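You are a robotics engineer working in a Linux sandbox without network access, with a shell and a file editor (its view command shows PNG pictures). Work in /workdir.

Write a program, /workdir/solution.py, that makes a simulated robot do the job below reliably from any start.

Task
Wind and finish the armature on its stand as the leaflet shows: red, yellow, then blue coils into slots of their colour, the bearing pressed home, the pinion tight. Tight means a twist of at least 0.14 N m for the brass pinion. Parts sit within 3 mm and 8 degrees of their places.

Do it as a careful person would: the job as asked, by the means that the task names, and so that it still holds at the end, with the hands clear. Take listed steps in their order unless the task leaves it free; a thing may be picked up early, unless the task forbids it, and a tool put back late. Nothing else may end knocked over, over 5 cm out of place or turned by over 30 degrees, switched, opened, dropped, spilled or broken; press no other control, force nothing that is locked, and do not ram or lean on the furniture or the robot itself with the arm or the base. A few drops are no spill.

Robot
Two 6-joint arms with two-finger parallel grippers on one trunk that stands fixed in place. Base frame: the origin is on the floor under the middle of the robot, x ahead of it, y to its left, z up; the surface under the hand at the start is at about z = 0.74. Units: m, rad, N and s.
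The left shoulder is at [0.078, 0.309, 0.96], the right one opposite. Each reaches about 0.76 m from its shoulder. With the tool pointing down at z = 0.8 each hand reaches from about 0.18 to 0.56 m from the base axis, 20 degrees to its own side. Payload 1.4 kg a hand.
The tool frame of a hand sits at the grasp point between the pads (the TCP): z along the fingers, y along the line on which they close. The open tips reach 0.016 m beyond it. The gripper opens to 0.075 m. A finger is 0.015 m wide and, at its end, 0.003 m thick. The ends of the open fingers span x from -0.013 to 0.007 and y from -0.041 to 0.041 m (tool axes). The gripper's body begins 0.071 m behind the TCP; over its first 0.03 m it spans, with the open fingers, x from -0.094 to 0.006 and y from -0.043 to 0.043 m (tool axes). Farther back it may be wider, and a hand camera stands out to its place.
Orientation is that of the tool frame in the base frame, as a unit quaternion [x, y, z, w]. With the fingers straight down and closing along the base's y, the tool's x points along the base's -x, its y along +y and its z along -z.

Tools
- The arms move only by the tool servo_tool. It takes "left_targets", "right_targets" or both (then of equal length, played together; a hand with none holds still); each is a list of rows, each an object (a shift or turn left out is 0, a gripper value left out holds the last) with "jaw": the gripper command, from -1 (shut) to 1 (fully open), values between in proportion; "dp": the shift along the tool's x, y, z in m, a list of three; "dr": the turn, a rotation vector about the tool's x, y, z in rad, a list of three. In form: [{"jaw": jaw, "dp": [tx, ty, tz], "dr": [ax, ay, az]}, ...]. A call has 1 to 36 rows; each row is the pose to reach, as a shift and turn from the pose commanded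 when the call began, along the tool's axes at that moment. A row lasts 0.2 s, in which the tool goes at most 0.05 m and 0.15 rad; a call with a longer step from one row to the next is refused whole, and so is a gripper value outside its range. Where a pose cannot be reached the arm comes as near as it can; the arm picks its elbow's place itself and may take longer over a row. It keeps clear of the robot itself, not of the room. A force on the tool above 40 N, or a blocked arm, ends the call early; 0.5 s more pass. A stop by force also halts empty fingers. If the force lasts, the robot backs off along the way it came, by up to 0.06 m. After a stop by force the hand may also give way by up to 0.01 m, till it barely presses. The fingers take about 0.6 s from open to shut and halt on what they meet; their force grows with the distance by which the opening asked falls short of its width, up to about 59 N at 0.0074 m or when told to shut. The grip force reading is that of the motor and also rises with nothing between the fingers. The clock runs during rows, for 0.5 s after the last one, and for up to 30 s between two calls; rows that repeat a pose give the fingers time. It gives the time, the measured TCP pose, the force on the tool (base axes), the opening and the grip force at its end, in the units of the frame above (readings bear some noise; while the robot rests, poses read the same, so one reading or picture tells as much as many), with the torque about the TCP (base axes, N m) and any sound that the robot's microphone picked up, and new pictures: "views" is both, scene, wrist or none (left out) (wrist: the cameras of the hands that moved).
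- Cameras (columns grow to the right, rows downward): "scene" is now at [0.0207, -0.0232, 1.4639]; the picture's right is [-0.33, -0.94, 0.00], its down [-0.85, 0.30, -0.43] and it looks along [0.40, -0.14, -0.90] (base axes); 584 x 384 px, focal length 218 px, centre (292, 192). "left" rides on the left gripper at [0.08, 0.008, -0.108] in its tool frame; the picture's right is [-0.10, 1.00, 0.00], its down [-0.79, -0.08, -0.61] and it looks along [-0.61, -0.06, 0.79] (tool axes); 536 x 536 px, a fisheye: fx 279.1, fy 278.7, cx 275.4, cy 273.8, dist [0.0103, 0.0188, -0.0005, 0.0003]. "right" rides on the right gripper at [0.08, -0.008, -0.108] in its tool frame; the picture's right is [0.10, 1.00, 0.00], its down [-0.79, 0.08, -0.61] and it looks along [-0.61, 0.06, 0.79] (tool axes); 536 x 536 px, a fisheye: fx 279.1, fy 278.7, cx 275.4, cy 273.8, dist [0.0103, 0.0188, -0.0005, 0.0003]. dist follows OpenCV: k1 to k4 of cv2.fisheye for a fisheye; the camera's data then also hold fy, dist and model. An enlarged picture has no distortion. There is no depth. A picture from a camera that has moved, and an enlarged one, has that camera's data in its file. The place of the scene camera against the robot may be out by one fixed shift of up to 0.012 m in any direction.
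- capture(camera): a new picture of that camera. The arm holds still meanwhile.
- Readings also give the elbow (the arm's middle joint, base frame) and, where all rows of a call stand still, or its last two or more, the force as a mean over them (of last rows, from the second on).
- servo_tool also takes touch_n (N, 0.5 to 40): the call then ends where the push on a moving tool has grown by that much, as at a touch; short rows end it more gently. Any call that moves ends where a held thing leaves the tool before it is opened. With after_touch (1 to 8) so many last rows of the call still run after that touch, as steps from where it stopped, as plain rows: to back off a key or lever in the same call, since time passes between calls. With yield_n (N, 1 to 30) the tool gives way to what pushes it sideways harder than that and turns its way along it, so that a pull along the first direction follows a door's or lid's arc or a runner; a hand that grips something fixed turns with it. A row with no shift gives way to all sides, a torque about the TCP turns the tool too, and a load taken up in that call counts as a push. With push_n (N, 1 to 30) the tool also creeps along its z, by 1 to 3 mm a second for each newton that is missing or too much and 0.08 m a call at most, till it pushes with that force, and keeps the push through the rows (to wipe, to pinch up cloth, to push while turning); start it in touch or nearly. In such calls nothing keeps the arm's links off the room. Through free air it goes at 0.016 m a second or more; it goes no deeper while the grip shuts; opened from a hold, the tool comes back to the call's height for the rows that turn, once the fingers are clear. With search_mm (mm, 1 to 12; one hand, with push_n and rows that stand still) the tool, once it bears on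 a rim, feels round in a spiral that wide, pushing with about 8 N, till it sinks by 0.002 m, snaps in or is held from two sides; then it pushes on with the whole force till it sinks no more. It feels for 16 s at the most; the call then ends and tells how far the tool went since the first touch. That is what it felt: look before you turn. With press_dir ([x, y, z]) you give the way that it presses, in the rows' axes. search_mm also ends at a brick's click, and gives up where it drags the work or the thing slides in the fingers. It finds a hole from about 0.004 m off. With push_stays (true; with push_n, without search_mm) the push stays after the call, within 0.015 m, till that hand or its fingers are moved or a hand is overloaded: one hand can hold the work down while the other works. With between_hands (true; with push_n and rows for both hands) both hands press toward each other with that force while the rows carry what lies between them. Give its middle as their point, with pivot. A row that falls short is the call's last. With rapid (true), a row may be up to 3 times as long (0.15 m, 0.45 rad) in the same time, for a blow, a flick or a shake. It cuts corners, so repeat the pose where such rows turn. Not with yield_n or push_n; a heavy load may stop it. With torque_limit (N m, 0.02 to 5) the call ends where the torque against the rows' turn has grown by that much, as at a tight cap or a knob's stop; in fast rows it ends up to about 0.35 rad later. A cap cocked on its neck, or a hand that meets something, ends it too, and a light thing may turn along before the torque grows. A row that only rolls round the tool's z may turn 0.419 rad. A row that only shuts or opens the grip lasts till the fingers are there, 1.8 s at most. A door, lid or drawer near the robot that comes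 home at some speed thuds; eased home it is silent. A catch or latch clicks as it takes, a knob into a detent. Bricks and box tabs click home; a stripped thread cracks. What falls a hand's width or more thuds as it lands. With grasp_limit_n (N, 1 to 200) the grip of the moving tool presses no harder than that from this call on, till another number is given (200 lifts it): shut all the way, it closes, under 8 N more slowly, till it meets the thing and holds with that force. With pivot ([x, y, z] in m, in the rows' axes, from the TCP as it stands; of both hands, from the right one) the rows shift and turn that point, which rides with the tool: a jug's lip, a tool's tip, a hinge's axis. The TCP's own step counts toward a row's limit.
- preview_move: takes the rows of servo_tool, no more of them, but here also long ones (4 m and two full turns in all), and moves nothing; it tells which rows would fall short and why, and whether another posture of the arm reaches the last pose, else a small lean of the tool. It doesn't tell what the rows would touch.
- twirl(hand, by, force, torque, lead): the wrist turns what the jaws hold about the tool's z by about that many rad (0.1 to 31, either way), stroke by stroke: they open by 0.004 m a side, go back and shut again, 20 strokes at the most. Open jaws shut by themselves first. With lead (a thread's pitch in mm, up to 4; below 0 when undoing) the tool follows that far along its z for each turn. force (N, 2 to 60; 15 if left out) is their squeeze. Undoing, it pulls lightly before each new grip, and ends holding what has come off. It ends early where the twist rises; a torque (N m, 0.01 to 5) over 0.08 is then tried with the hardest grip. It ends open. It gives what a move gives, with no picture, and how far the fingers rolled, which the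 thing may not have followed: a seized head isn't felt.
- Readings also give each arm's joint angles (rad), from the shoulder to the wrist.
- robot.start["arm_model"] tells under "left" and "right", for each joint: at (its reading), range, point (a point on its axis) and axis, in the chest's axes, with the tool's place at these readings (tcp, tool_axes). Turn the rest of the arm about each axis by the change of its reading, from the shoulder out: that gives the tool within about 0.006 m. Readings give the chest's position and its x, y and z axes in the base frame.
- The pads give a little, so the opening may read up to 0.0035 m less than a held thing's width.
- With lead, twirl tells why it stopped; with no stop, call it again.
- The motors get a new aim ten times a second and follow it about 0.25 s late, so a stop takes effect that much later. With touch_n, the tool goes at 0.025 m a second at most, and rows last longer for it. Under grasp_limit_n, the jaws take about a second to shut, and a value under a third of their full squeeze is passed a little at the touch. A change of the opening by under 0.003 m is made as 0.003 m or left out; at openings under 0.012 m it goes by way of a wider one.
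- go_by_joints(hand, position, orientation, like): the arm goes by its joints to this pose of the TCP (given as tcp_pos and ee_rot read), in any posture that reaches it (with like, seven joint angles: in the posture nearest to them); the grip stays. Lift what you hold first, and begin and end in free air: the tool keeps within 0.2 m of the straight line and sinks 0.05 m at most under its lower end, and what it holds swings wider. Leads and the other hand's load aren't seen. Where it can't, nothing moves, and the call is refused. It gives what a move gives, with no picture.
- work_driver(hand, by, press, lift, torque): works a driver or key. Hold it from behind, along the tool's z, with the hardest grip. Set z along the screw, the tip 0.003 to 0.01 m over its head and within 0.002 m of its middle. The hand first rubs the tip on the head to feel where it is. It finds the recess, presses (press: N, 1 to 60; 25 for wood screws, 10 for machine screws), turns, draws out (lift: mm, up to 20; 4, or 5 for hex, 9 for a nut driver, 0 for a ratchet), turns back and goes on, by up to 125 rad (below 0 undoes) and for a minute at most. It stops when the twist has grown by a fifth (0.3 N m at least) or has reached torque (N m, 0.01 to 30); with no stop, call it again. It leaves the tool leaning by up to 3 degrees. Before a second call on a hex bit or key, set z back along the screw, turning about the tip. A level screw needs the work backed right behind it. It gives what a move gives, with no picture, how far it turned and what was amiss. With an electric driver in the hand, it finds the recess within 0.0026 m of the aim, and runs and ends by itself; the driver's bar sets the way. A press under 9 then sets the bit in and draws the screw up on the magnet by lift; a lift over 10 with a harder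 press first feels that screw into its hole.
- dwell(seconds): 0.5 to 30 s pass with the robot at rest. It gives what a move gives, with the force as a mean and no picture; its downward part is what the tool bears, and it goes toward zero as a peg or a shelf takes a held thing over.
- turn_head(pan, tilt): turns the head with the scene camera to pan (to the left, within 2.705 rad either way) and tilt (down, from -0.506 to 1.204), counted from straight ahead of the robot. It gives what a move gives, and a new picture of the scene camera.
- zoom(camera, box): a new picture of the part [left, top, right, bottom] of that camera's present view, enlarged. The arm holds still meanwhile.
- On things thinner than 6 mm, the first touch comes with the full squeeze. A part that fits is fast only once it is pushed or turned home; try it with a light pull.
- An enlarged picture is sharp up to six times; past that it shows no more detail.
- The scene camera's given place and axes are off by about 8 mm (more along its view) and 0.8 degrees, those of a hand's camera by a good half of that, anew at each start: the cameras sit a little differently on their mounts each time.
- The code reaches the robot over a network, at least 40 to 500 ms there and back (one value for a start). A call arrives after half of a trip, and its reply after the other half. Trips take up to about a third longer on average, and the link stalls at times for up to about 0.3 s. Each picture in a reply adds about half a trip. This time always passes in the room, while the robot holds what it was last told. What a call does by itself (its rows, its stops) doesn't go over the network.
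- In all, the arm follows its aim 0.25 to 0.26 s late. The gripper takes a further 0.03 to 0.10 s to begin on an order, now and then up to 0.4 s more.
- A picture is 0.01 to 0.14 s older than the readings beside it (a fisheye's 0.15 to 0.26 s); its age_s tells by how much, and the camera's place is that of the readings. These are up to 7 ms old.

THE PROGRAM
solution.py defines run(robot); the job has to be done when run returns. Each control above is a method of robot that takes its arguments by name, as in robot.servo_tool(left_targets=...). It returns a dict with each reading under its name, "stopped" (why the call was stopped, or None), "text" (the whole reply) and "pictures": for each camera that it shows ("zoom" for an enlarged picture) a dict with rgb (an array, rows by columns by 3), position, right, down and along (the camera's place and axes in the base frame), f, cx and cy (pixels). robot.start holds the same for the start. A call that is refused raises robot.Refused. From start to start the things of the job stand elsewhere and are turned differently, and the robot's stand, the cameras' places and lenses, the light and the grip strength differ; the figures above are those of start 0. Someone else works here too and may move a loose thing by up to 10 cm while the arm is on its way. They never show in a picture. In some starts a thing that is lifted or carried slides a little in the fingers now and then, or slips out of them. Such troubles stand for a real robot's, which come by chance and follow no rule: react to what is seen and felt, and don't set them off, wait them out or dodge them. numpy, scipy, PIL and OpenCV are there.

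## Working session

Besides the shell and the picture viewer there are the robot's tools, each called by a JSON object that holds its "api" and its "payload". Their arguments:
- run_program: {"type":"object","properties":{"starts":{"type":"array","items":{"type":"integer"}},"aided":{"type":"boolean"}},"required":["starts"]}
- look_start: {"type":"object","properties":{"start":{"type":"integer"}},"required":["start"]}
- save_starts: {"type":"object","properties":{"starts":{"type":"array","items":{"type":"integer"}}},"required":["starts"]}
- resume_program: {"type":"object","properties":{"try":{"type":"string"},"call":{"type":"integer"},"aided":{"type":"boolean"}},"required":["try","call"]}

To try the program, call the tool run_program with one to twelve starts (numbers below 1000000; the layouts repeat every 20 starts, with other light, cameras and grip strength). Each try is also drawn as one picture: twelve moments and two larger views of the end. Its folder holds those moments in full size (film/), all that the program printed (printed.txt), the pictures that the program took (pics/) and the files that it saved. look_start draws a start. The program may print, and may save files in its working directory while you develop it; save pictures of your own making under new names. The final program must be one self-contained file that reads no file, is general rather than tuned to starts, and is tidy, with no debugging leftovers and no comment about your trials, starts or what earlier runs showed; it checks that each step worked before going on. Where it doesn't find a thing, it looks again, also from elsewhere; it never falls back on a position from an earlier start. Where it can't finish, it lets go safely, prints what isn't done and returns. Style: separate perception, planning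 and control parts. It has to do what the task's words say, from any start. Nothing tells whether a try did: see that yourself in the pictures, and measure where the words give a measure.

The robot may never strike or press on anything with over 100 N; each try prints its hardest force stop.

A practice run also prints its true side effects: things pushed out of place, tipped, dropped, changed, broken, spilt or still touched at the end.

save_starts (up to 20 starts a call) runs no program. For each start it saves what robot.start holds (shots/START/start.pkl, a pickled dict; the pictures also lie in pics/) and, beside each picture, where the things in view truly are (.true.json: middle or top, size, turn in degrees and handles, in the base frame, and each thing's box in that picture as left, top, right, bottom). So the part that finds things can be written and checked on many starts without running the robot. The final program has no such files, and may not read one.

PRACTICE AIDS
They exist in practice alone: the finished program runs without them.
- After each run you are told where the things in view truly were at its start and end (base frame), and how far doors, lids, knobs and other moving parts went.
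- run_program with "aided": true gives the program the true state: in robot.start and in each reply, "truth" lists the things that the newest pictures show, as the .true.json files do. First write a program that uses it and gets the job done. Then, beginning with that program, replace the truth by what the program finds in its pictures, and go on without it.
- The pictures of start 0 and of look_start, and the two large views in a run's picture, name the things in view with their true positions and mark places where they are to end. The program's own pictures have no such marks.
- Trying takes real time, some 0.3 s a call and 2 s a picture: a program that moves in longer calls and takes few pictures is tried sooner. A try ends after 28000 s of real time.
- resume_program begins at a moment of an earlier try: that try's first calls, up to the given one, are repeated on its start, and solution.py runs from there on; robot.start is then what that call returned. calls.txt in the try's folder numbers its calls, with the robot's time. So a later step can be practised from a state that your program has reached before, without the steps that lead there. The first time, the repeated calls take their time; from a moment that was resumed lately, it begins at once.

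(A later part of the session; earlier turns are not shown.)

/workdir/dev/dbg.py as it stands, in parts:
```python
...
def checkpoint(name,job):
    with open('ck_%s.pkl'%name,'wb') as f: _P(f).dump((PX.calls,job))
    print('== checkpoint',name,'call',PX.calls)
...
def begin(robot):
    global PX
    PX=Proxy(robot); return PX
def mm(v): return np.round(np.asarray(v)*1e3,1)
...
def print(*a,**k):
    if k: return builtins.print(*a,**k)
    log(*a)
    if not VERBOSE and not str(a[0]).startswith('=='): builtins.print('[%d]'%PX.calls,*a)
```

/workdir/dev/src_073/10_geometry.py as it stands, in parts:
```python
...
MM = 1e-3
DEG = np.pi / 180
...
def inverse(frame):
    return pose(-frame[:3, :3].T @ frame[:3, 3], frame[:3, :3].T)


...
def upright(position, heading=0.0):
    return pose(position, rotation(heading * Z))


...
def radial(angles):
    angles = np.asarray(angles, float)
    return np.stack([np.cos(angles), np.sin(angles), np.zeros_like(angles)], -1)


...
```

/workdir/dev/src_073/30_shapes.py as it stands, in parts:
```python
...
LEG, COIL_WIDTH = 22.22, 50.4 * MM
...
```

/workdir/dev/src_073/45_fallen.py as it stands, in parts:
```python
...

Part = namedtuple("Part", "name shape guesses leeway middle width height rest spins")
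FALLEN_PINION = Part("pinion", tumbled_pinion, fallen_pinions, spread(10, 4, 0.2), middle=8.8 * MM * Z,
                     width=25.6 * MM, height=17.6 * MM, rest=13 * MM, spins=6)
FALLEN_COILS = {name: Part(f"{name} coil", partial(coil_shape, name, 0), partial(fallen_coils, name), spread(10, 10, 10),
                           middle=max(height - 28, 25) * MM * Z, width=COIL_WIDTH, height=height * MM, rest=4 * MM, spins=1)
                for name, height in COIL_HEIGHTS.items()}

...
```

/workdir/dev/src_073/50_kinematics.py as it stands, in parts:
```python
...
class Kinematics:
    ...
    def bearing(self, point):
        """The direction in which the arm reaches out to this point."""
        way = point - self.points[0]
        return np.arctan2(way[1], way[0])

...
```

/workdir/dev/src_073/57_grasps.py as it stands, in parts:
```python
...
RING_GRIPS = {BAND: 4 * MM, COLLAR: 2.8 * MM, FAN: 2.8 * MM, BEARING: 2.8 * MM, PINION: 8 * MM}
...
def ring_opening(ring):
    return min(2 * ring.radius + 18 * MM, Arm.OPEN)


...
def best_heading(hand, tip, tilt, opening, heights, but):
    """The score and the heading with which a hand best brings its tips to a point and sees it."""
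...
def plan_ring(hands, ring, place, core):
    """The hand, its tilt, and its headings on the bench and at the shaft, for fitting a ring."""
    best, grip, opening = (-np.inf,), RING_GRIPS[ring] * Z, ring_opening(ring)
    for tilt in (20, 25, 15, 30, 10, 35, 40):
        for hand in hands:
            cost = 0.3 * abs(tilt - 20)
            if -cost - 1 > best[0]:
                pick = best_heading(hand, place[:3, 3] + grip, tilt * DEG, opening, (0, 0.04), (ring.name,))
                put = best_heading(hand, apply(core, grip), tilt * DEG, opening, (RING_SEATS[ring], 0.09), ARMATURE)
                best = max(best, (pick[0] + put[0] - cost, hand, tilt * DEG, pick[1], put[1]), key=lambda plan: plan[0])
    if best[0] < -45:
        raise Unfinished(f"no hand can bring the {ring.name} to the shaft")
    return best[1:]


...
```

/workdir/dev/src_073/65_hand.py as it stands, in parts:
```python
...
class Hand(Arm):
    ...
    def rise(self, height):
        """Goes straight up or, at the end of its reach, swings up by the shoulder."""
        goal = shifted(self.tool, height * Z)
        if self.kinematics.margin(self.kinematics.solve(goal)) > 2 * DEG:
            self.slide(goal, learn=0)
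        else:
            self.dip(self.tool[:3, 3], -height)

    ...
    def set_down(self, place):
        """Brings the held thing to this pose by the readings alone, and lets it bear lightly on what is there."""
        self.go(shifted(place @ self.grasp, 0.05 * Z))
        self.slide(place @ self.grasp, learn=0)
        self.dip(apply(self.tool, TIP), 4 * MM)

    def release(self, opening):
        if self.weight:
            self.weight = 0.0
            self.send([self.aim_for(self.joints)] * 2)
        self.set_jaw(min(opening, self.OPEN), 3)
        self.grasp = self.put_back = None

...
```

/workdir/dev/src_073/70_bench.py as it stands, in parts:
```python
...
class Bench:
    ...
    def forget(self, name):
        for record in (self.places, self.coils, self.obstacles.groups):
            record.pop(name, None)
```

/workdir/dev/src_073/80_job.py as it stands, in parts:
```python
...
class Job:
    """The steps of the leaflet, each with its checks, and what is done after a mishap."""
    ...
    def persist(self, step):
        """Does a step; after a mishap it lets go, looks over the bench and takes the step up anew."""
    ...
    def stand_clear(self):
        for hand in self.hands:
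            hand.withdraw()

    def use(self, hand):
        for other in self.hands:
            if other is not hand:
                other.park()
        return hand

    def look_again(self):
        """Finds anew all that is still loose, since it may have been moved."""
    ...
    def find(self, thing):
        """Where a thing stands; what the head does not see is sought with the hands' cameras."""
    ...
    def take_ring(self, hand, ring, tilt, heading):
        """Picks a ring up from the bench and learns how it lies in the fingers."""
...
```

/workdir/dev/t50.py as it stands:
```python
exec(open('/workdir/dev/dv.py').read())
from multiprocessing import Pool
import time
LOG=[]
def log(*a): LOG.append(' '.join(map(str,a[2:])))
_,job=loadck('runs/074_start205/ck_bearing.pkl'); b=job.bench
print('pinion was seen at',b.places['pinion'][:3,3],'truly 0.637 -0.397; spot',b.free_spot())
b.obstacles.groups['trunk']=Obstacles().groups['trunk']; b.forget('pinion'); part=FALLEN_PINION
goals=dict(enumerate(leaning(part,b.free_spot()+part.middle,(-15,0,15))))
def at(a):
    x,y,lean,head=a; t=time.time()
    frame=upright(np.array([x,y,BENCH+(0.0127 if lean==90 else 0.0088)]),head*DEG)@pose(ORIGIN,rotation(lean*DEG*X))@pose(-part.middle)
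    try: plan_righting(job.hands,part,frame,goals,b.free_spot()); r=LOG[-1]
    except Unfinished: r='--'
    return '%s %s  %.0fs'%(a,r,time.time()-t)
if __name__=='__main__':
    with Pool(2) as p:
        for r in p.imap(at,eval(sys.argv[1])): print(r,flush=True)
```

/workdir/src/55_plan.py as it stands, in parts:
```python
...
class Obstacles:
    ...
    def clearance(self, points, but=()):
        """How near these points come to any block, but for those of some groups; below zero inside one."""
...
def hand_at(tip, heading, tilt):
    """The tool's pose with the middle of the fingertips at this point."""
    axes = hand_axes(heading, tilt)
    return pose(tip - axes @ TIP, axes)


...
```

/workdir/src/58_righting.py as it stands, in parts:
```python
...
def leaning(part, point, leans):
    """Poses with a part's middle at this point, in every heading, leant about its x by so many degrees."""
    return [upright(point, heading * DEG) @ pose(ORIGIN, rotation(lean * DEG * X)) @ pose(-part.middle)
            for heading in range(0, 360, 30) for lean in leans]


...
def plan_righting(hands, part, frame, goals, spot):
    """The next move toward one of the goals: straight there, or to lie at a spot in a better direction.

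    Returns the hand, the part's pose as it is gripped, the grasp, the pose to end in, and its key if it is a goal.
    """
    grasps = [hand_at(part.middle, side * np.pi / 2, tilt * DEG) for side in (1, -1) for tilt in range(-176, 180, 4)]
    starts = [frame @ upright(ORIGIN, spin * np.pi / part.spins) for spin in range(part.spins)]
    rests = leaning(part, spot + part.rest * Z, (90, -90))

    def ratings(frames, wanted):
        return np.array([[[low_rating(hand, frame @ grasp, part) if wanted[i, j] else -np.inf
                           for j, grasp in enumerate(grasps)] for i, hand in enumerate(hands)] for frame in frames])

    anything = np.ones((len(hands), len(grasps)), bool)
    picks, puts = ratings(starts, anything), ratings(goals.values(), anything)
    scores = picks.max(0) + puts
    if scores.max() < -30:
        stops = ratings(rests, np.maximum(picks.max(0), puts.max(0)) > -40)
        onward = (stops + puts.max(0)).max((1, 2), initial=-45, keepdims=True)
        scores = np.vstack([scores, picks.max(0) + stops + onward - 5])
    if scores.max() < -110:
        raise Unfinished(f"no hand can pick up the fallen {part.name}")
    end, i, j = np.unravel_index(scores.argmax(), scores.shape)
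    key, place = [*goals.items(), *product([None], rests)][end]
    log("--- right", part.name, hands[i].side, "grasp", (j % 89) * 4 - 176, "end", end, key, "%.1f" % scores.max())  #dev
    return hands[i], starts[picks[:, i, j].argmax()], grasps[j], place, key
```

View /workdir/view/a.png

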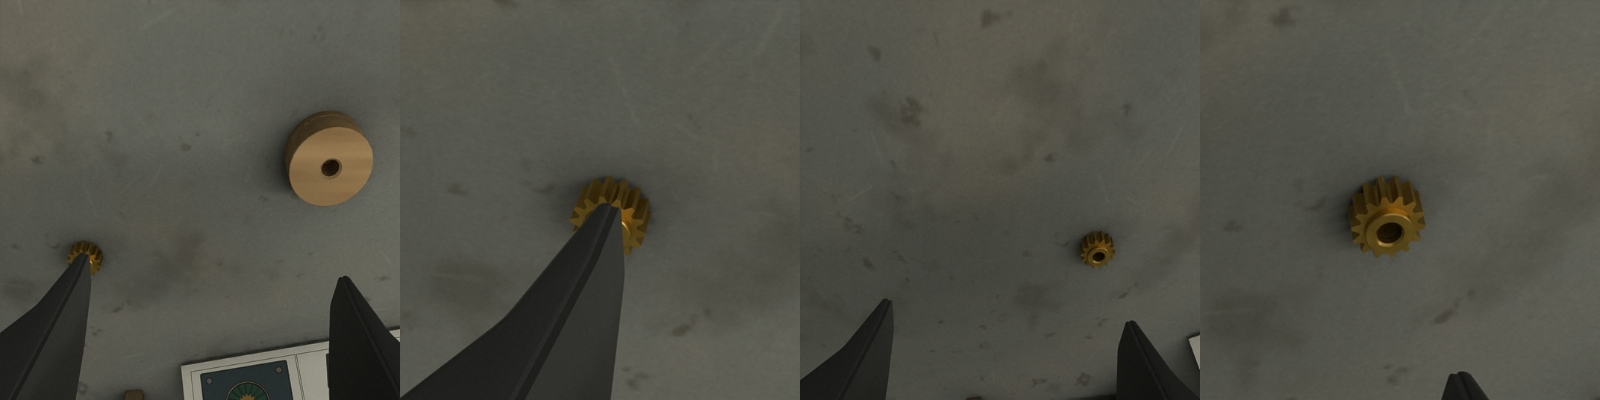

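```bash
cd /workdir && python3 - <<'E'
s=open('src/45_fallen.py').read()
s=s.replace('middle width height rest spins")','middle width height rests spins")')
s=s.replace('rest=13 * MM, spins=6)','rests={90: 13, -90: 13, 180: 8.8}, spins=12)')
s=s.replace('''width=COIL_WIDTH, height=height * MM, rest=4 * MM, spins=1)''','''width=COIL_WIDTH, height=height * MM,
                           rests={90: 4, -90: 4}, spins=1)''')
s=s.replace('''Part = namedtuple(''','''# rests: the leans in which a part lies still, and the height of its middle in each; spins: its like turns in half a turn
Part = namedtuple(''')
open('src/45_fallen.py','w').write(s)
s=open('src/58_righting.py').read()
s=s.replace('''    rests = leaning(part, spot + part.rest * Z, (90, -90))
''','''    rests = [rest for lean, height in part.rests.items() for rest in leaning(part, spot + height * MM * Z, [lean])]
''')
s=s.replace('''np.maximum(picks.max(0), puts.max(0)) > -40)''','''np.maximum(picks.max(0), puts.max(0)) > min(-40, picks.max() - 15))''')
s=s.replace('''or to lie at a spot in a better direction.''','''or to rest at a spot that is better to start from.''')
open('src/58_righting.py','w').write(s)
E
python3 dev/t50.py "[(0.617,-0.432,180,0),(0.617,-0.432,180,7),(0.617,-0.432,175,0),(0.617,-0.432,185,90),(0.63,-0.44,180,0),(0.66,-0.40,180,0),(0.67,-0.40,183,7),(0.66,-0.40,90,0),(0.66,-0.40,90,45),(0.66,-0.40,90,90),(0.66,-0.40,90,-90),(0.35,0.04,180,0),(0.27,-0.35,180,0),(0.27,-0.35,90,0),(0.27,-0.35,90,90),(0.27,-0.35,90,-90),(0.4,-0.6,180,0),(0.4,-0.6,90,0)]"
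```

```text
pinion was seen at [ 0.62  -0.393  0.74 ] truly 0.637 -0.397; spot [0.35 0.04 0.74]
(0.617, -0.432, 180, 0) right grasp 144 end 41 None -28.9  24s
(0.617, -0.432, 180, 7) right grasp -148 end 60 None -51.5  24s
(0.617, -0.432, 175, 0) right grasp 140 end 41 None -26.6  25s
(0.617, -0.432, 185, 90) right grasp 140 end 41 None -37.1  26s
(0.63, -0.44, 180, 0) right grasp 140 end 41 None -40.2  25s
(0.66, -0.4, 180, 0) right grasp -140 end 60 None -52.4  24s
(0.67, -0.4, 183, 7) right grasp -136 end 60 None -54.1  25s
(0.66, -0.4, 90, 0) right grasp -92 end 44 None -22.8  22s
(0.66, -0.4, 90, 45) right grasp 128 end 41 None -17.1  22s
(0.66, -0.4, 90, 90) right grasp 132 end 41 None -9.7  21s
(0.66, -0.4, 90, -90) right grasp -40 end 8 8 -6.4  18s
(0.35, 0.04, 180, 0) left grasp -128 end 59 None -14.7  26s
(0.27, -0.35, 180, 0) right grasp 144 end 41 None -15.5  24s
(0.27, -0.35, 90, 0) right grasp 56 end 17 17 -2.1  18s
(0.27, -0.35, 90, 90) right grasp 64 end 17 17 -2.2  17s
(0.27, -0.35, 90, -90) right grasp -104 end 43 None -8.5  20s
(0.4, -0.6, 180, 0) right grasp 144 end 41 None -15.5  28s
(0.4, -0.6, 90, 0) right grasp 68 end 17 17 -24.3  18s
```

```bash
cd /workdir && sed -i 's/for tilt in (20, 25, 15, 30, 10, 35, 40):/for tilt in (20, 25, 15, 30, 10, 35, 40, 44):/' src/57_grasps.py && cat > dev/e47.py <<'E'
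def relocate(job,ring,rng):
    b=job.bench; here=job.find(ring); opts=[]
    for a in np.arange(0,360,20)+rng.uniform(0,20):
        t=here[:3,3]+0.1*radial(a*DEG)
        if b.obstacles.clearance(t[None],(ring.name,'trunk'))>ring.radius+0.02:
            far=np.hypot(t[0]-0.06,t[1]+0.3)
            opts.append((max(far-0.5,(0.33-t[0])*1.2,-t[1]-0.53)+rng.uniform(0,0.03),t))
    for _,t in sorted(opts,key=lambda o:-o[0]):
        try: hand,tilt,heading,_=plan_ring(job.hands,ring,upright(t),b.places['core'])
        except Unfinished: print('   unreachable',ring.name,mm(t)); continue
        s,h0=best_heading(hand,here[:3,3]+RING_GRIPS[ring]*Z,tilt,ring_opening(ring),(0,0.04),(ring.name,))
        if s>-30: break
    else: return
    job.take_ring(job.use(hand),ring,tilt,h0)
    place=hand_at(t+(RING_GRIPS[ring]+0.002)*Z,heading,tilt)@inverse(hand.grasp)
    hand.set_down(place); hand.release(ring_opening(ring)); hand.rise(0.04); del job.taken[ring]
    print('MOVED',ring.name,mm(t),hand.side,round(tilt/DEG),round((heading-hand.kinematics.bearing(t))/DEG))
    job.stand_clear(); b.forget(ring.name); job.look_again()
def run(robot):
    job=Job(begin(robot)); rng=np.random.default_rng(int(abs(robot.start['left_tcp_pos'][0])*1e4))
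    steps=job.steps(); job.mouths={n:[] for n in job.mouths}
    for name,step in steps[:2]+steps[5:]:
        try:
            if isinstance(step,partial):
                try: relocate(job,step.args[0],rng)
                except Unfinished as e: print('move failed',e); job.stand_clear(); job.look_again(); job.taken.pop(step.args[0],None)
            job.persist(step); checkpoint(name.split()[-1],job)
        except Exception as e:
            print('FAILED',name,repr(e)); job.stand_clear()
    job.stand_clear()
E
./build.sh dev/e47.py
```

```text
(no output)
```

{"api": "run_program", "payload": {"starts": [2,3,5,6,9,11]}}

```text
start 2: the program ran to its end; ended at 1648 s after 1019 calls; force stops 0; side effects: none; picture: runs/077_start2/film.png
truly, at the start (base frame, m): unwound core middle [0.53, -0.26, 0.828], turned -70.0 degrees; red sleeved coil middle [0.495, 0.038, 0.768], turned 0.0 degrees; red sleeved coil middle [0.495, 0.08, 0.768], turned 0.0 degrees; yellow sleeved coil middle [0.495, 0.122, 0.772], turned 0.0 degrees; yellow sleeved coil middle [0.495, 0.164, 0.772], turned 0.0 degrees; blue sleeved coil middle [0.495, 0.206, 0.776], turned 0.0 degrees; blue sleeved coil middle [0.495, 0.248, 0.776], turned 0.0 degrees; binding band middle [0.468, -0.395, 0.746], turned -109.0 degrees; shaft collar middle [0.317, -0.109, 0.744], turned -81.0 degrees; cooling fan middle [0.339, -0.215, 0.745], turned -113.0 degrees; ball bearing middle [0.368, -0.32, 0.744], turned -78.0 degrees; brass pinion middle [0.559, -0.455, 0.749], turned -74.0 degrees
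truly, at the end (base frame, m): unwound core middle [0.455, -0.1, 0.832], turned -92.0 degrees; red sleeved coil middle [0.495, 0.038, 0.768], turned 0.0 degrees; red sleeved coil middle [0.495, 0.08, 0.768], turned 0.0 degrees; yellow sleeved coil middle [0.495, 0.122, 0.772], turned 0.0 degrees; yellow sleeved coil middle [0.495, 0.164, 0.772], turned 0.0 degrees; blue sleeved coil middle [0.495, 0.206, 0.776], turned 0.0 degrees; blue sleeved coil middle [0.495, 0.248, 0.776], turned 0.0 degrees; binding band middle [0.456, -0.098, 0.852], turned -56.0 degrees; shaft collar middle [0.236, -0.189, 0.744], turned -178.0 degrees; cooling fan middle [0.455, -0.1, 0.879], turned -123.0 degrees; ball bearing middle [0.455, -0.1, 0.897], turned -52.0 degrees; brass pinion middle [0.455, -0.1, 0.91], turned -33.0 degrees
[88] MOVED band [ 536.2 -336.4  740. ] right 20 0
[125]    unreachable collar [209.3 -87.3 740. ]
[125]    unreachable collar [ 208.1 -122.   740. ]
[125]    unreachable collar [222.4 -55.1 740. ]
[125]    unreachable collar [ 218.8 -155.1  740. ]
[142] MOVED collar [ 240.1 -182.5  740. ] left 44 -75
[332] went amiss: the collar does not go over the shaft
[468] went amiss: the collar does not go over the shaft
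[657] went amiss: the collar does not go over the shaft
[683] FAILED the collar Unfinished('no hand can bring the collar to the shaft')
[687]    unreachable fan [ 247.6 -273.1  740. ]
[702] MOVED fan [ 273.  -296.7  740. ] right 20 -75
[763] MOVED bearing [ 257.7 -295.7  740. ] right 20 -90
[864]    [864] heard snap
[886] MOVED pinion [ 626.  -504.6  740. ] right 40 0

start 3: the program ran to its end; ended at 1382 s after 937 calls; force stops 0; side effects: none; picture: runs/077_start3/film.png
truly, at the start (base frame, m): unwound core middle [0.53, -0.26, 0.828], turned -70.0 degrees; red sleeved coil middle [0.495, 0.038, 0.768], turned 0.0 degrees; red sleeved coil middle [0.495, 0.08, 0.768], turned 0.0 degrees; yellow sleeved coil middle [0.495, 0.122, 0.772], turned 0.0 degrees; yellow sleeved coil middle [0.495, 0.164, 0.772], turned 0.0 degrees; blue sleeved coil middle [0.495, 0.206, 0.776], turned 0.0 degrees; blue sleeved coil middle [0.495, 0.248, 0.776], turned 0.0 degrees; binding band middle [0.549, -0.379, 0.746], turned -127.0 degrees; shaft collar middle [0.322, -0.123, 0.744], turned -88.0 degrees; cooling fan middle [0.375, -0.262, 0.745], turned -71.0 degrees; ball bearing middle [0.364, -0.346, 0.744], turned -111.0 degrees; brass pinion middle [0.625, -0.439, 0.749], turned -65.0 degrees
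truly, at the end (base frame, m): unwound core middle [0.455, -0.1, 0.833], turned -92.0 degrees; red sleeved coil middle [0.495, 0.038, 0.768], turned 0.0 degrees; red sleeved coil middle [0.495, 0.08, 0.768], turned 0.0 degrees; yellow sleeved coil middle [0.495, 0.122, 0.772], turned 0.0 degrees; yellow sleeved coil middle [0.495, 0.164, 0.772], turned 0.0 degrees; blue sleeved coil middle [0.495, 0.206, 0.776], turned 0.0 degrees; blue sleeved coil middle [0.495, 0.248, 0.776], turned 0.0 degrees; binding band middle [0.458, -0.099, 0.852], turned -93.0 degrees; shaft collar middle [0.456, -0.1, 0.879], turned 144.0 degrees; cooling fan middle [0.456, -0.1, 0.887], turned -53.0 degrees; ball bearing middle [0.456, -0.1, 0.897], turned -78.0 degrees; brass pinion middle [0.456, -0.1, 0.91], turned -26.0 degrees
[70] MOVED band [ 642.9 -364.8  740. ] right 30 0
[126] MOVED collar [ 232.3 -172.3  740. ] left 44 -90
[274] went amiss: the collar does not go over the shaft
[305] went amiss: the collar is not seen where it should be
[420] MOVED fan [ 276.2 -239.6  740. ] right 20 45
[486] MOVED bearing [ 261.5 -351.7  740. ] right 20 -75
[579]    [579] heard snap
[604] MOVED pinion [ 716.6 -421.   740. ] right 44 0

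start 5: the program ran to its end; ended at 1519 s after 825 calls; force stops 0; side effects: none; picture: runs/077_start5/film.png
truly, at the start (base frame, m): unwound core middle [0.53, -0.26, 0.828], turned -70.0 degrees; red sleeved coil middle [0.495, 0.038, 0.768], turned 0.0 degrees; red sleeved coil middle [0.495, 0.08, 0.768], turned 0.0 degrees; yellow sleeved coil middle [0.495, 0.122, 0.772], turned 0.0 degrees; yellow sleeved coil middle [0.495, 0.164, 0.772], turned 0.0 degrees; blue sleeved coil middle [0.495, 0.206, 0.776], turned 0.0 degrees; blue sleeved coil middle [0.495, 0.248, 0.776], turned 0.0 degrees; binding band middle [0.515, -0.349, 0.746], turned -82.0 degrees; shaft collar middle [0.564, -0.095, 0.744], turned -79.0 degrees; cooling fan middle [0.346, -0.284, 0.745], turned -125.0 degrees; ball bearing middle [0.494, -0.441, 0.744], turned -101.0 degrees; brass pinion middle [0.637, -0.397, 0.749], turned -63.0 degrees
truly, at the end (base frame, m): unwound core middle [0.455, -0.1, 0.833], turned -92.0 degrees; red sleeved coil middle [0.495, 0.038, 0.768], turned 0.0 degrees; red sleeved coil middle [0.495, 0.08, 0.768], turned 0.0 degrees; yellow sleeved coil middle [0.495, 0.122, 0.772], turned 0.0 degrees; yellow sleeved coil middle [0.495, 0.164, 0.772], turned 0.0 degrees; blue sleeved coil middle [0.495, 0.206, 0.776], turned 0.0 degrees; blue sleeved coil middle [0.495, 0.248, 0.776], turned 0.0 degrees; binding band middle [0.456, -0.099, 0.852], turned -53.0 degrees; shaft collar middle [0.454, -0.1, 0.879], turned -36.0 degrees; cooling fan middle [0.454, -0.1, 0.887], turned -109.0 degrees; ball bearing middle [0.454, -0.1, 0.897], turned -64.0 degrees; brass pinion middle [0.454, -0.1, 0.91], turned -34.0 degrees
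[82] MOVED band [ 593.4 -270.8  740. ] right 20 0
[135] MOVED collar [610.8   4.7 740. ] right 44 -30
[277] went amiss: the collar does not go over the shaft
[345] went amiss: the collar does not come to rest over the shaft
[451]    unreachable fan [ 247.6 -275.6  740. ]
[469] MOVED fan [ 249.4 -240.9  740. ] left 44 -60
[533] MOVED bearing [ 587.9 -427.2  740. ] right 25 0
[585]    [585] heard snap
[593]    unreachable pinion [ 725.  -361.3  740. ]
[593]    unreachable pinion [ 721.9 -395.9  740. ]
[607] MOVED pinion [ 707.2 -427.4  740. ] right 44 0
[619] went amiss: the pinion is not seen where it should be
[631] went amiss: the pinion is not seen where it should be

start 6: the program ran to its end; ended at 872 s after 464 calls; force stops 0; side effects: none; picture: runs/077_start6/film.png
truly, at the start (base frame, m): unwound core middle [0.53, -0.26, 0.828], turned -70.0 degrees; red sleeved coil middle [0.495, 0.038, 0.768], turned 0.0 degrees; red sleeved coil middle [0.495, 0.08, 0.768], turned 0.0 degrees; yellow sleeved coil middle [0.495, 0.122, 0.772], turned 0.0 degrees; yellow sleeved coil middle [0.495, 0.164, 0.772], turned 0.0 degrees; blue sleeved coil middle [0.495, 0.206, 0.776], turned 0.0 degrees; blue sleeved coil middle [0.495, 0.248, 0.776], turned 0.0 degrees; binding band middle [0.599, -0.396, 0.746], turned -108.0 degrees; shaft collar middle [0.41, -0.208, 0.744], turned -62.0 degrees; cooling fan middle [0.422, -0.284, 0.745], turned -93.0 degrees; ball bearing middle [0.487, -0.417, 0.744], turned -91.0 degrees; brass pinion middle [0.427, -0.394, 0.749], turned -96.0 degrees; leaflet middle [0.767, -0.096, 0.873], turned -77.0 degrees
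truly, at the end (base frame, m): unwound core middle [0.455, -0.1, 0.832], turned -92.0 degrees; red sleeved coil middle [0.495, 0.038, 0.768], turned 0.0 degrees; red sleeved coil middle [0.495, 0.08, 0.768], turned 0.0 degrees; yellow sleeved coil middle [0.495, 0.122, 0.772], turned 0.0 degrees; yellow sleeved coil middle [0.495, 0.164, 0.772], turned 0.0 degrees; blue sleeved coil middle [0.495, 0.206, 0.776], turned 0.0 degrees; blue sleeved coil middle [0.495, 0.248, 0.776], turned 0.0 degrees; binding band middle [0.457, -0.1, 0.852], turned -73.0 degrees; shaft collar middle [0.455, -0.101, 0.879], turned -52.0 degrees; cooling fan middle [0.455, -0.101, 0.887], turned -70.0 degrees; ball bearing middle [0.455, -0.1, 0.897], turned -52.0 degrees; brass pinion middle [0.455, -0.1, 0.91], turned -58.0 degrees
[70] MOVED band [ 695.  -414.1  740. ] right 40 0
[121] MOVED collar [ 321.5 -228.5  740. ] right 20 15
[189] MOVED fan [ 326.2 -257.8  740. ] right 20 15
[244] MOVED bearing [ 579.6 -444.7  740. ] right 20 0
[284]    [284] heard snap
[307] MOVED pinion [ 331.4 -371.3  740. ] right 20 0

start 9: the program ran to its end; ended at 1498 s after 925 calls; force stops 0; side effects: none; picture: runs/077_start9/film.png
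truly, at the start (base frame, m): unwound core middle [0.53, -0.26, 0.828], turned -70.0 degrees; red sleeved coil middle [0.495, 0.038, 0.768], turned 0.0 degrees; red sleeved coil middle [0.495, 0.08, 0.768], turned 0.0 degrees; yellow sleeved coil middle [0.495, 0.122, 0.772], turned 0.0 degrees; yellow sleeved coil middle [0.495, 0.164, 0.772], turned 0.0 degrees; blue sleeved coil middle [0.495, 0.206, 0.776], turned 0.0 degrees; blue sleeved coil middle [0.495, 0.248, 0.776], turned 0.0 degrees; binding band middle [0.503, -0.37, 0.746], turned -67.0 degrees; shaft collar middle [0.326, -0.098, 0.744], turned -69.0 degrees; cooling fan middle [0.369, -0.202, 0.745], turned -83.0 degrees; ball bearing middle [0.363, -0.336, 0.744], turned -124.0 degrees; brass pinion middle [0.432, -0.417, 0.749], turned -91.0 degrees; leaflet middle [0.729, -0.167, 0.873], turned -92.0 degrees
truly, at the end (base frame, m): unwound core middle [0.455, -0.1, 0.832], turned -92.0 degrees; red sleeved coil middle [0.495, 0.038, 0.768], turned 0.0 degrees; red sleeved coil middle [0.495, 0.08, 0.768], turned 0.0 degrees; yellow sleeved coil middle [0.495, 0.122, 0.772], turned 0.0 degrees; yellow sleeved coil middle [0.495, 0.164, 0.772], turned 0.0 degrees; blue sleeved coil middle [0.495, 0.206, 0.776], turned 0.0 degrees; blue sleeved coil middle [0.495, 0.248, 0.776], turned 0.0 degrees; binding band middle [0.451, -0.092, 0.852], turned -35.0 degrees; shaft collar middle [0.455, -0.1, 0.879], turned -58.0 degrees; cooling fan middle [0.455, -0.1, 0.887], turned -76.0 degrees; ball bearing middle [0.455, -0.1, 0.897], turned -92.0 degrees; brass pinion middle [0.455, -0.1, 0.91], turned -48.0 degrees
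[70] MOVED band [ 589.5 -447.1  740. ] right 20 0
[84] went amiss: the band is not seen where it should be
[135] MOVED collar [ 232.2 -101.8  740. ] left 44 -90
[318] went amiss: the collar does not go over the shaft
[520] went amiss: the collar does not come to rest over the shaft
[539] went amiss: the collar is not seen where it should be
[556] went amiss: the armature is not seen where it should be
[575] went amiss: the collar is not seen where it should be
[595] went amiss: the collar is not seen where it should be
[595] FAILED the collar Unfinished('it went amiss too often')
[614] MOVED fan [ 277.  -203.5  740. ] right 20 30
[685] MOVED bearing [ 279.1 -381.3  740. ] right 20 -60
[765]    [765] heard snap
[787] MOVED pinion [ 539.9 -457.   740. ] right 20 0

start 11: the program ran to its end; ended at 1050 s after 479 calls; force stops 0; side effects: none; picture: runs/077_start11/film.png
truly, at the start (base frame, m): unwound core middle [0.53, -0.26, 0.828], turned -70.0 degrees; red sleeved coil middle [0.495, 0.038, 0.768], turned 0.0 degrees; red sleeved coil middle [0.495, 0.08, 0.768], turned 0.0 degrees; yellow sleeved coil middle [0.495, 0.122, 0.772], turned 0.0 degrees; yellow sleeved coil middle [0.495, 0.164, 0.772], turned 0.0 degrees; blue sleeved coil middle [0.495, 0.206, 0.776], turned 0.0 degrees; blue sleeved coil middle [0.495, 0.248, 0.776], turned 0.0 degrees; binding band middle [0.574, -0.359, 0.746], turned -66.0 degrees; shaft collar middle [0.449, -0.243, 0.744], turned -119.0 degrees; cooling fan middle [0.381, -0.338, 0.745], turned -123.0 degrees; ball bearing middle [0.368, -0.421, 0.744], turned -119.0 degrees; brass pinion middle [0.549, -0.46, 0.749], turned -84.0 degrees
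truly, at the end (base frame, m): unwound core middle [0.455, -0.1, 0.833], turned -92.0 degrees; red sleeved coil middle [0.495, 0.038, 0.768], turned 0.0 degrees; red sleeved coil middle [0.495, 0.08, 0.768], turned 0.0 degrees; yellow sleeved coil middle [0.495, 0.122, 0.772], turned 0.0 degrees; yellow sleeved coil middle [0.495, 0.164, 0.772], turned 0.0 degrees; blue sleeved coil middle [0.495, 0.206, 0.776], turned 0.0 degrees; blue sleeved coil middle [0.495, 0.248, 0.776], turned 0.0 degrees; binding band middle [0.457, -0.1, 0.852], turned -33.0 degrees; shaft collar middle [0.454, -0.099, 0.879], turned -102.0 degrees; cooling fan middle [0.454, -0.099, 0.887], turned -96.0 degrees; ball bearing middle [0.454, -0.1, 0.897], turned -68.0 degrees; brass pinion middle [0.454, -0.1, 0.91], turned -36.0 degrees
[77] MOVED band [ 690.3 -366.5  740. ] right 35 0
[127] MOVED collar [ 541.8 -180.3  740. ] right 20 0
[197] MOVED fan [ 294.7 -321.4  740. ] right 20 -60
[268] MOVED bearing [ 281.9 -432.8  740. ] right 20 -30
[304]    [304] heard snap
[326] MOVED pinion [ 665.1 -473.3  740. ] right 35 0
```

```bash
cd /workdir && sed -n '/MOVED collar/,/went amiss/p' runs/077_start5/log.txt | cut -c1-130 | head -36; for f in runs/05[69]*/log.txt runs/06[278]*/log.txt runs/07[0-7]*/log.txt; do grep -h -- "--- \(band\|collar\|fan\|bearing\|pinion\)" $f; done | awk '{print $3,$5}' | sort | uniq -c | tr '\n' ';'
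```

```text
[135] MOVED collar [610.8   4.7 740. ] right 44 -30
[143]   found fan [ 346.9 -263.3  740. ] 0.81 1.00
[144]   found bearing [ 488.8 -413.6  740. ] 0.76 0.67
[145]   found pinion [ 625.4 -369.9  740. ] 0.77 0.74
[147]   found collar [605.9  -2.3 740. ] 0.94 0.97
[147] --- collar right 44 -3 27
[150]   ring at [610.7   7.2 743.1] 0.8
[152]   ring at [610.9   7.6 743.3] 1.1
[154]   at ring [-1.6 -1.4 -0.7] [-0.2  0.2  0. ] dq [ 1.8 -5.8 -0.2 -2.5  5.7  6.4] F [1.1 1.1 0.8] w 40.3
[157]   in hand 0.49 [-2.  -0.   0.5] [ 0.2  2.5 -0.1]
[161]   in hand 0.44 [-5.9 -3.9  1.1] [-0.8 -0.9  0.1]
[164]   in hand 0.43 [ 0.5  0.2 -0.1] [-0.  -0.3  0.1]
[164]   on core [-0.7  0.5 69.5] tip 0.4 gap 2.9 miss [ 0.9 -0.4 -0. ] lean [ 0.73 -0.1 ]
[167]   in hand 0.44 [ 0.  -0.1  0. ] [ 0.  -0.3  0.3]
[167]   on core [ 0.5 -0.9 70. ] tip 1.0 gap 3.4 miss [-0.3  1.1  0. ] lean [ 0.89 -0.13]
[170]   in hand 0.42 [-1.1 -0.5  0.2] [-0.2  0.5  0.1]
[170]   on core [-1.1  0.1 70.3] tip 0.2 gap 3.7 miss [ 1.4  0.1 -0. ] lean [ 0.66 -0.02]
[173]   in hand 0.43 [ 0.3  0.1 -0.1] [0.1 0.1 0. ]
[173]   on core [ 0.6 -0.5 71. ] tip 0.5 gap 4.4 miss [-0.3  0.7  0. ] lean [ 0.79 -0.15]
[176]   in hand 0.45 [ 0.5  0.3 -0.1] [-0.1 -0.3  0.2]
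[176]   dipped [ 1.8  0.1 68.8] gap 2.2 lean [ 0.97 -0.01]
[179]   in hand 0.42 [ 0.1  0.1 -0.1] [ 0.1  0.1 -0. ]
[179]   dipped [ 2.9  0.8 69. ] gap 2.4 lean [1.48 0.23]
[182]   in hand 0.41 [-0.2 -0.2  0. ] [-0.  -0.2 -0.1]
[182]   on core [ 4.9  1.9 73.2] tip 2.0 gap 6.6 miss [-4.5 -1.6  0.1] lean [ 0.83 -0.09]
[185]   in hand 0.46 [-0.5 -0.2  0.1] [-0.1  0.1 -0. ]
[185]   on core [-0.2  0.7 70.8] tip 0.3 gap 4.2 miss [ 0.5 -0.5 -0. ] lean [ 0.67 -0.16]
[188]   in hand 0.42 [ 1.   0.5 -0.2] [-0.  -0.2  0. ]
[188]   dipped [ 1.2  1.5 68.9] gap 2.3 lean [0.99 0.01]
[191]   in hand 0.45 [-0.4 -0.1  0.1] [0.  0.2 0.1]
[191]   dipped [ 1.8  1.8 69.1] gap 2.5 lean [1.19 0.18]
[194]   in hand 0.48 [-0. -0.  0.] [-0.  -0.3 -0.1]
[194]   on core [ 3.4  2.6 74.5] tip 1.3 gap 7.9 miss [-2.5 -2.1  0. ] lean [ 0.79 -0.06]
[200]   in hand 0.46 [0. 0. 0.] [ 0.1 -0.   0.1]
[200]   on core [ 0.8  0.9 72.5] tip 0.4 gap 5.9 miss [-0.  -0.4  0. ] lean [ 0.73 -0.09]
[203]   in hand 0.40 [ 0.2  0.1 -0.1] [-0.   0.4  0.1]
     62 band 20;      3 band 25;      1 band 30;      2 band 40;     62 bearing 20;      4 collar 15;     49 collar 20;      4 collar 25;      2 collar 30;      1 collar 40;      9 collar 44;     63 fan 20;      1 fan 44;      1 pinion 15;     50 pinion 20;      2 pinion 25;     13 pinion 30;      1 pinion 35;      1 pinion 40;      4 pinion 44;
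```

```bash
cd /workdir && cat build.sh && wc -l src/*.py && cat src/57_grasps.py
```

```text
#!/bin/sh
# usage: build.sh [extra.py]   (with an extra file the dev harness and the "#dev" lines are included)
cd /workdir
if [ -n "$1" ]; then cat src/*.py dev/dbg.py "$@" > solution.py; else cat src/*.py | grep -v '#dev$' > solution.py; fi
python3 -m py_compile solution.py
    14 src/00_head.py
    91 src/10_geometry.py
   305 src/20_fit.py
   237 src/30_shapes.py
   133 src/40_find.py
    69 src/45_fallen.py
    71 src/50_kinematics.py
   107 src/55_plan.py
   194 src/57_grasps.py
    57 src/58_righting.py
   225 src/60_arm.py
   162 src/65_hand.py
   100 src/70_bench.py
   557 src/80_job.py
  2322 total
# ======================================================================================
# Planning: which hand carries a thing, and how it takes hold of it
# ======================================================================================

SEAT, SOCKET_FLOOR, SOCKET_DEPTH = 105.7 * MM, BENCH + 11 * MM, 31 * MM
CORE_END, CORE_WEIGHT = -94.7 * MM * Z, 5.4
CORE_POINTS = rings((30, 0), (30, -26), (7, -60), (7, -94), count=12) * MM
COIL_DEPTH, COIL_ENTRY, COIL_OPENING = 34 * MM, 15 * MM, 64 * MM
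COIL_HOVER = pose((0, 3 * MM, 36 * MM))


def coil_mouths(name):
    """The two poses, in the core's frame, in which a coil of this colour stands on its slots."""
    first = 60 * list(COIL_COLOURS).index(name) - 90
    return [upright(ORIGIN, (first + half) * DEG) @ pose(5.95 * MM * Y) for half in (0, 180)]


def wound_core(name):
    """The core's shape while the coils of this colour go in."""
    return partial(core_shape, heads=COIL_HEIGHTS[name] - COIL_DEPTH / MM)


def rack_mouth(place, bow):
    return shifted(in_rack(place, bow), (RACK_TOP - RACK_FLOOR) * MM * Z)


def coil_points(name):
    top = COIL_HEIGHTS[name]
    return np.array([(x, 0, z) for x in (-25, 25) for z in np.linspace(0, top - 5, 5)] + [(0, 6, top - 7), (0, 6, top)]) * MM


def lifted(frame, *heights):
    return [shifted(frame, height * Z) for height in heights]


def rating(hand, tools, opening, but=()):
    """How well a hand takes these poses: 0 with room to spare, less near a limit, an obstacle or a stretched elbow."""
    margin, elbow = 20 * DEG, 1.0
    for tool in tools:
        joints = hand.kinematics.solve(tool)
        margin = min(margin, hand.kinematics.margin(joints))
        if margin < 3 * DEG:
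            return -np.inf
        elbow = min(elbow, joints[2])
    points = hand_points(opening, hand.mount)
    room = min(hand.obstacles.clearance(apply(tool, points), but) for tool in tools)
    return -0.5 * (20 - margin / DEG) - 1.5 * max(9 - margin / DEG, 0) - 150 * (1 - elbow) ** 2 - 3 * max(8 - room / MM, 0)


def plan_core(hands, core, seat):
    """The hand, its grasp, and the way round that the core goes into the stand."""
    best = (-np.inf,)
    for hand in hands:
        for turn in np.arange(0, 360, 10) * DEG:
            grasp = hand_at(-13 * MM * Z, turn, 15 * DEG)
            for goal in (seat, seat @ upright(ORIGIN, np.pi)):
                cost = sum(wrap(facing(frame @ grasp) - hand.kinematics.bearing(frame[:3, 3])) ** 2 for frame in (core, goal))
                if -cost > best[0]:
                    tools = lifted(core @ grasp, 0, 0.06) + lifted(goal @ grasp, 0, 0.055)
                    score = rating(hand, tools, hand.OPEN, ("core",)) - cost
                    best = max(best, (score, hand, grasp, inverse(seat) @ goal), key=lambda plan: plan[0])
    if best[0] < -45:
        raise Unfinished("no hand can bring the core to the stand")
    return best[1:]


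Carry = namedtuple("Carry", "score hand grasp place into")


def coil_grasp(name, side, tilt):
    """The hand astride a coil, its tips set so far past the legs that these cross the middle of the pads."""
    tip = max(COIL_HEIGHTS[name] - 28, 25) * Z + 5.5 * np.sin(tilt * DEG) * side * Y
    return hand_at(tip * MM, side * np.pi / 2, tilt * DEG)


def plan_coil(hands, bench, place, gone, mouths):
    """For each mouth, the score and the carries that bring a coil there: at once, or by way of free places in the rack."""
    name, bow = bench.coils[place]

    @cache
    def ease(hand, station, side, tilt):
        grasp = coil_grasp(name, side, tilt)
        if isinstance(station, int):
            mouth = bench.places["core"] @ mouths[station]
            tools = [mouth @ grasp, shifted(mouth @ COIL_HOVER @ grasp, 0.005 * Z)]
            return rating(hand, tools, COIL_OPENING, (*gone, *ARMATURE))
        if station[1] < 0:
            return ease(hand, (station[0], 1), -side, tilt)
        tools = lifted(bench.places["rack"] @ in_rack(*station) @ grasp, 0, 0.02, 0.055)
        return rating(hand, tools, COIL_OPENING, (*gone, "rack"))

    def extend(routes, end):
        best = -np.inf, []
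        for (start, (score, carries)), hand, side, tilt in product(routes.items(), hands, (1, -1), range(4, 49, 4)):
            score += ease(hand, start, side, tilt) - 8 - 0.2 * abs(tilt - 27) - 0.5 * max(tilt - 34, 0)
            if score > best[0] and score + ease(hand, end, side, tilt) > best[0]:
                score += ease(hand, end, side, tilt)
                best = score, carries + [Carry(score, hand, coil_grasp(name, side, tilt), start[0], end)]
        return best

    routes = first = {(place, bow): (0.0, [])}
    for _ in range(2):
        routes = {end: extend(routes, end) for end in product(bench.free_places() | gone, (1, -1))} | first
    return [extend(routes, k) for k in range(len(mouths))]


def plan_winding(hands, bench, name, mouths):
    """The carries for the coil of this colour that goes first; the last one ends at the index of its mouth."""
    places, options = bench.racked(name), []
    for place in places:
        later = [plan_coil(hands, bench, other, places, mouths) for other in places - {place}]
        for k, (score, carries) in enumerate(plan_coil(hands, bench, place, {place}, mouths)):
            options.append((score + sum(max(plans[k - 1][0], -100) for plans in later), score, carries))
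    _, score, carries = max(options, key=lambda option: option[0])
    if score < -90:
        raise Unfinished(f"no hand can bring a {name} coil to its slots")
    return carries


RING_SEATS = {BAND: 1.2 * MM, COLLAR: 28.5 * MM, FAN: 36 * MM, BEARING: 46.9 * MM, PINION: 55.2 * MM}
RING_GRIPS = {BAND: 4 * MM, COLLAR: 2.8 * MM, FAN: 2.8 * MM, BEARING: 2.8 * MM, PINION: 8 * MM}
ARMATURE = ("core", "coils", *(f"fitted {ring.name}" for ring in RINGS))
TOP, SHOULDER, HEADS = SHAFT_TOP * MM, 47 * MM, 27 * MM
RING_GATES = {BAND: [(HEADS, 1 * MM)], COLLAR: [(TOP, 0.8 * MM), (SHOULDER, 0.5 * MM)],
              FAN: [(TOP, 0.8 * MM), (SHOULDER, 0.5 * MM)], BEARING: [(TOP, 0.45 * MM)], PINION: [(TOP, 0.45 * MM)]}
RING_DROPS = {BAND: 4 * MM, COLLAR: 36 * MM, FAN: 40 * MM, BEARING: 58 * MM, PINION: 62 * MM}
RING_RESTS = {BAND: 3.5 * MM, COLLAR: 30.5 * MM, FAN: 38 * MM, BEARING: 52 * MM, PINION: 62.5 * MM}
SCREW_TILT, SCREW_OPENING, TIGHT = 10 * DEG, 38 * MM, 0.38


def ring_opening(ring):
    return min(2 * ring.radius + 18 * MM, Arm.OPEN)


def ring_squeeze(ring):
    return 15 if ring is BAND else 35


def ring_points(ring):
    return rings((ring.radius, 0), (ring.radius, ring.height), count=12)


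def facing(tool):
    """The heading in which a hand's camera looks."""
    return np.arctan2(-tool[0, 1], tool[1, 1])


def over(core, height, grasp, heading):
    """The tool's pose that holds a ring on the core's axis, at this height."""
    return core @ upright(height * Z, heading - heading_of(core) - facing(grasp)) @ grasp


def best_heading(hand, tip, tilt, opening, heights, but):
    """The score and the heading with which a hand best brings its tips to a point and sees it."""
    best = -np.inf, 0.0
    for turn in sorted(range(-105, 106, 15), key=abs):
        cost, heading = 0.03 * abs(turn), hand.kinematics.bearing(tip) + turn * DEG
        if -cost > best[0]:
            tools = lifted(hand_at(tip, heading, tilt), *heights)
            sight = np.linspace(apply(tools[0], hand.mount[:3, 3]), tip + 0.02 * Z, 12)
            blocked = max(0.012 - hand.obstacles.clearance(sight, but), 0) / MM
            best = max(best, (rating(hand, tools, opening, but) - cost - blocked, heading))
    return best


def plan_ring(hands, ring, place, core):
    """The hand, its tilt, and its headings on the bench and at the shaft, for fitting a ring."""
    best, grip, opening = (-np.inf,), RING_GRIPS[ring] * Z, ring_opening(ring)
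    for tilt in (20, 25, 15, 30, 10, 35, 40, 44):
        for hand in hands:
            cost = 0.3 * abs(tilt - 20)
            if -cost - 1 > best[0]:
                pick = best_heading(hand, place[:3, 3] + grip, tilt * DEG, opening, (0, 0.04), (ring.name,))
                put = best_heading(hand, apply(core, grip), tilt * DEG, opening, (RING_SEATS[ring], 0.09), ARMATURE)
                best = max(best, (pick[0] + put[0] - cost, hand, tilt * DEG, pick[1], put[1]), key=lambda plan: plan[0])
    if best[0] < -45:
        raise Unfinished(f"no hand can bring the {ring.name} to the shaft")
    return best[1:]


def plan_strokes(hands, tip):
    """The hand that turns farthest about the upright through this point, and its first and last heading."""
    best = (0.0,)
    for hand in hands:
        arm, bearing, ends = hand.kinematics, hand.kinematics.bearing(tip), []
        for way in (1, -1):
            fits = lambda turn: arm.margin(arm.solve(hand_at(tip, bearing + way * turn, SCREW_TILT))) > 6 * DEG
            ends.append(bearing + way * max(takewhile(fits, np.arange(0, 91, 10) * DEG), default=0))
        best = max(best, (ends[0] - ends[1], hand, *ends), key=lambda plan: plan[0])
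    if best[0] < 30 * DEG:
        raise Unfinished("no hand can turn the pinion")
    return best[1:]
```

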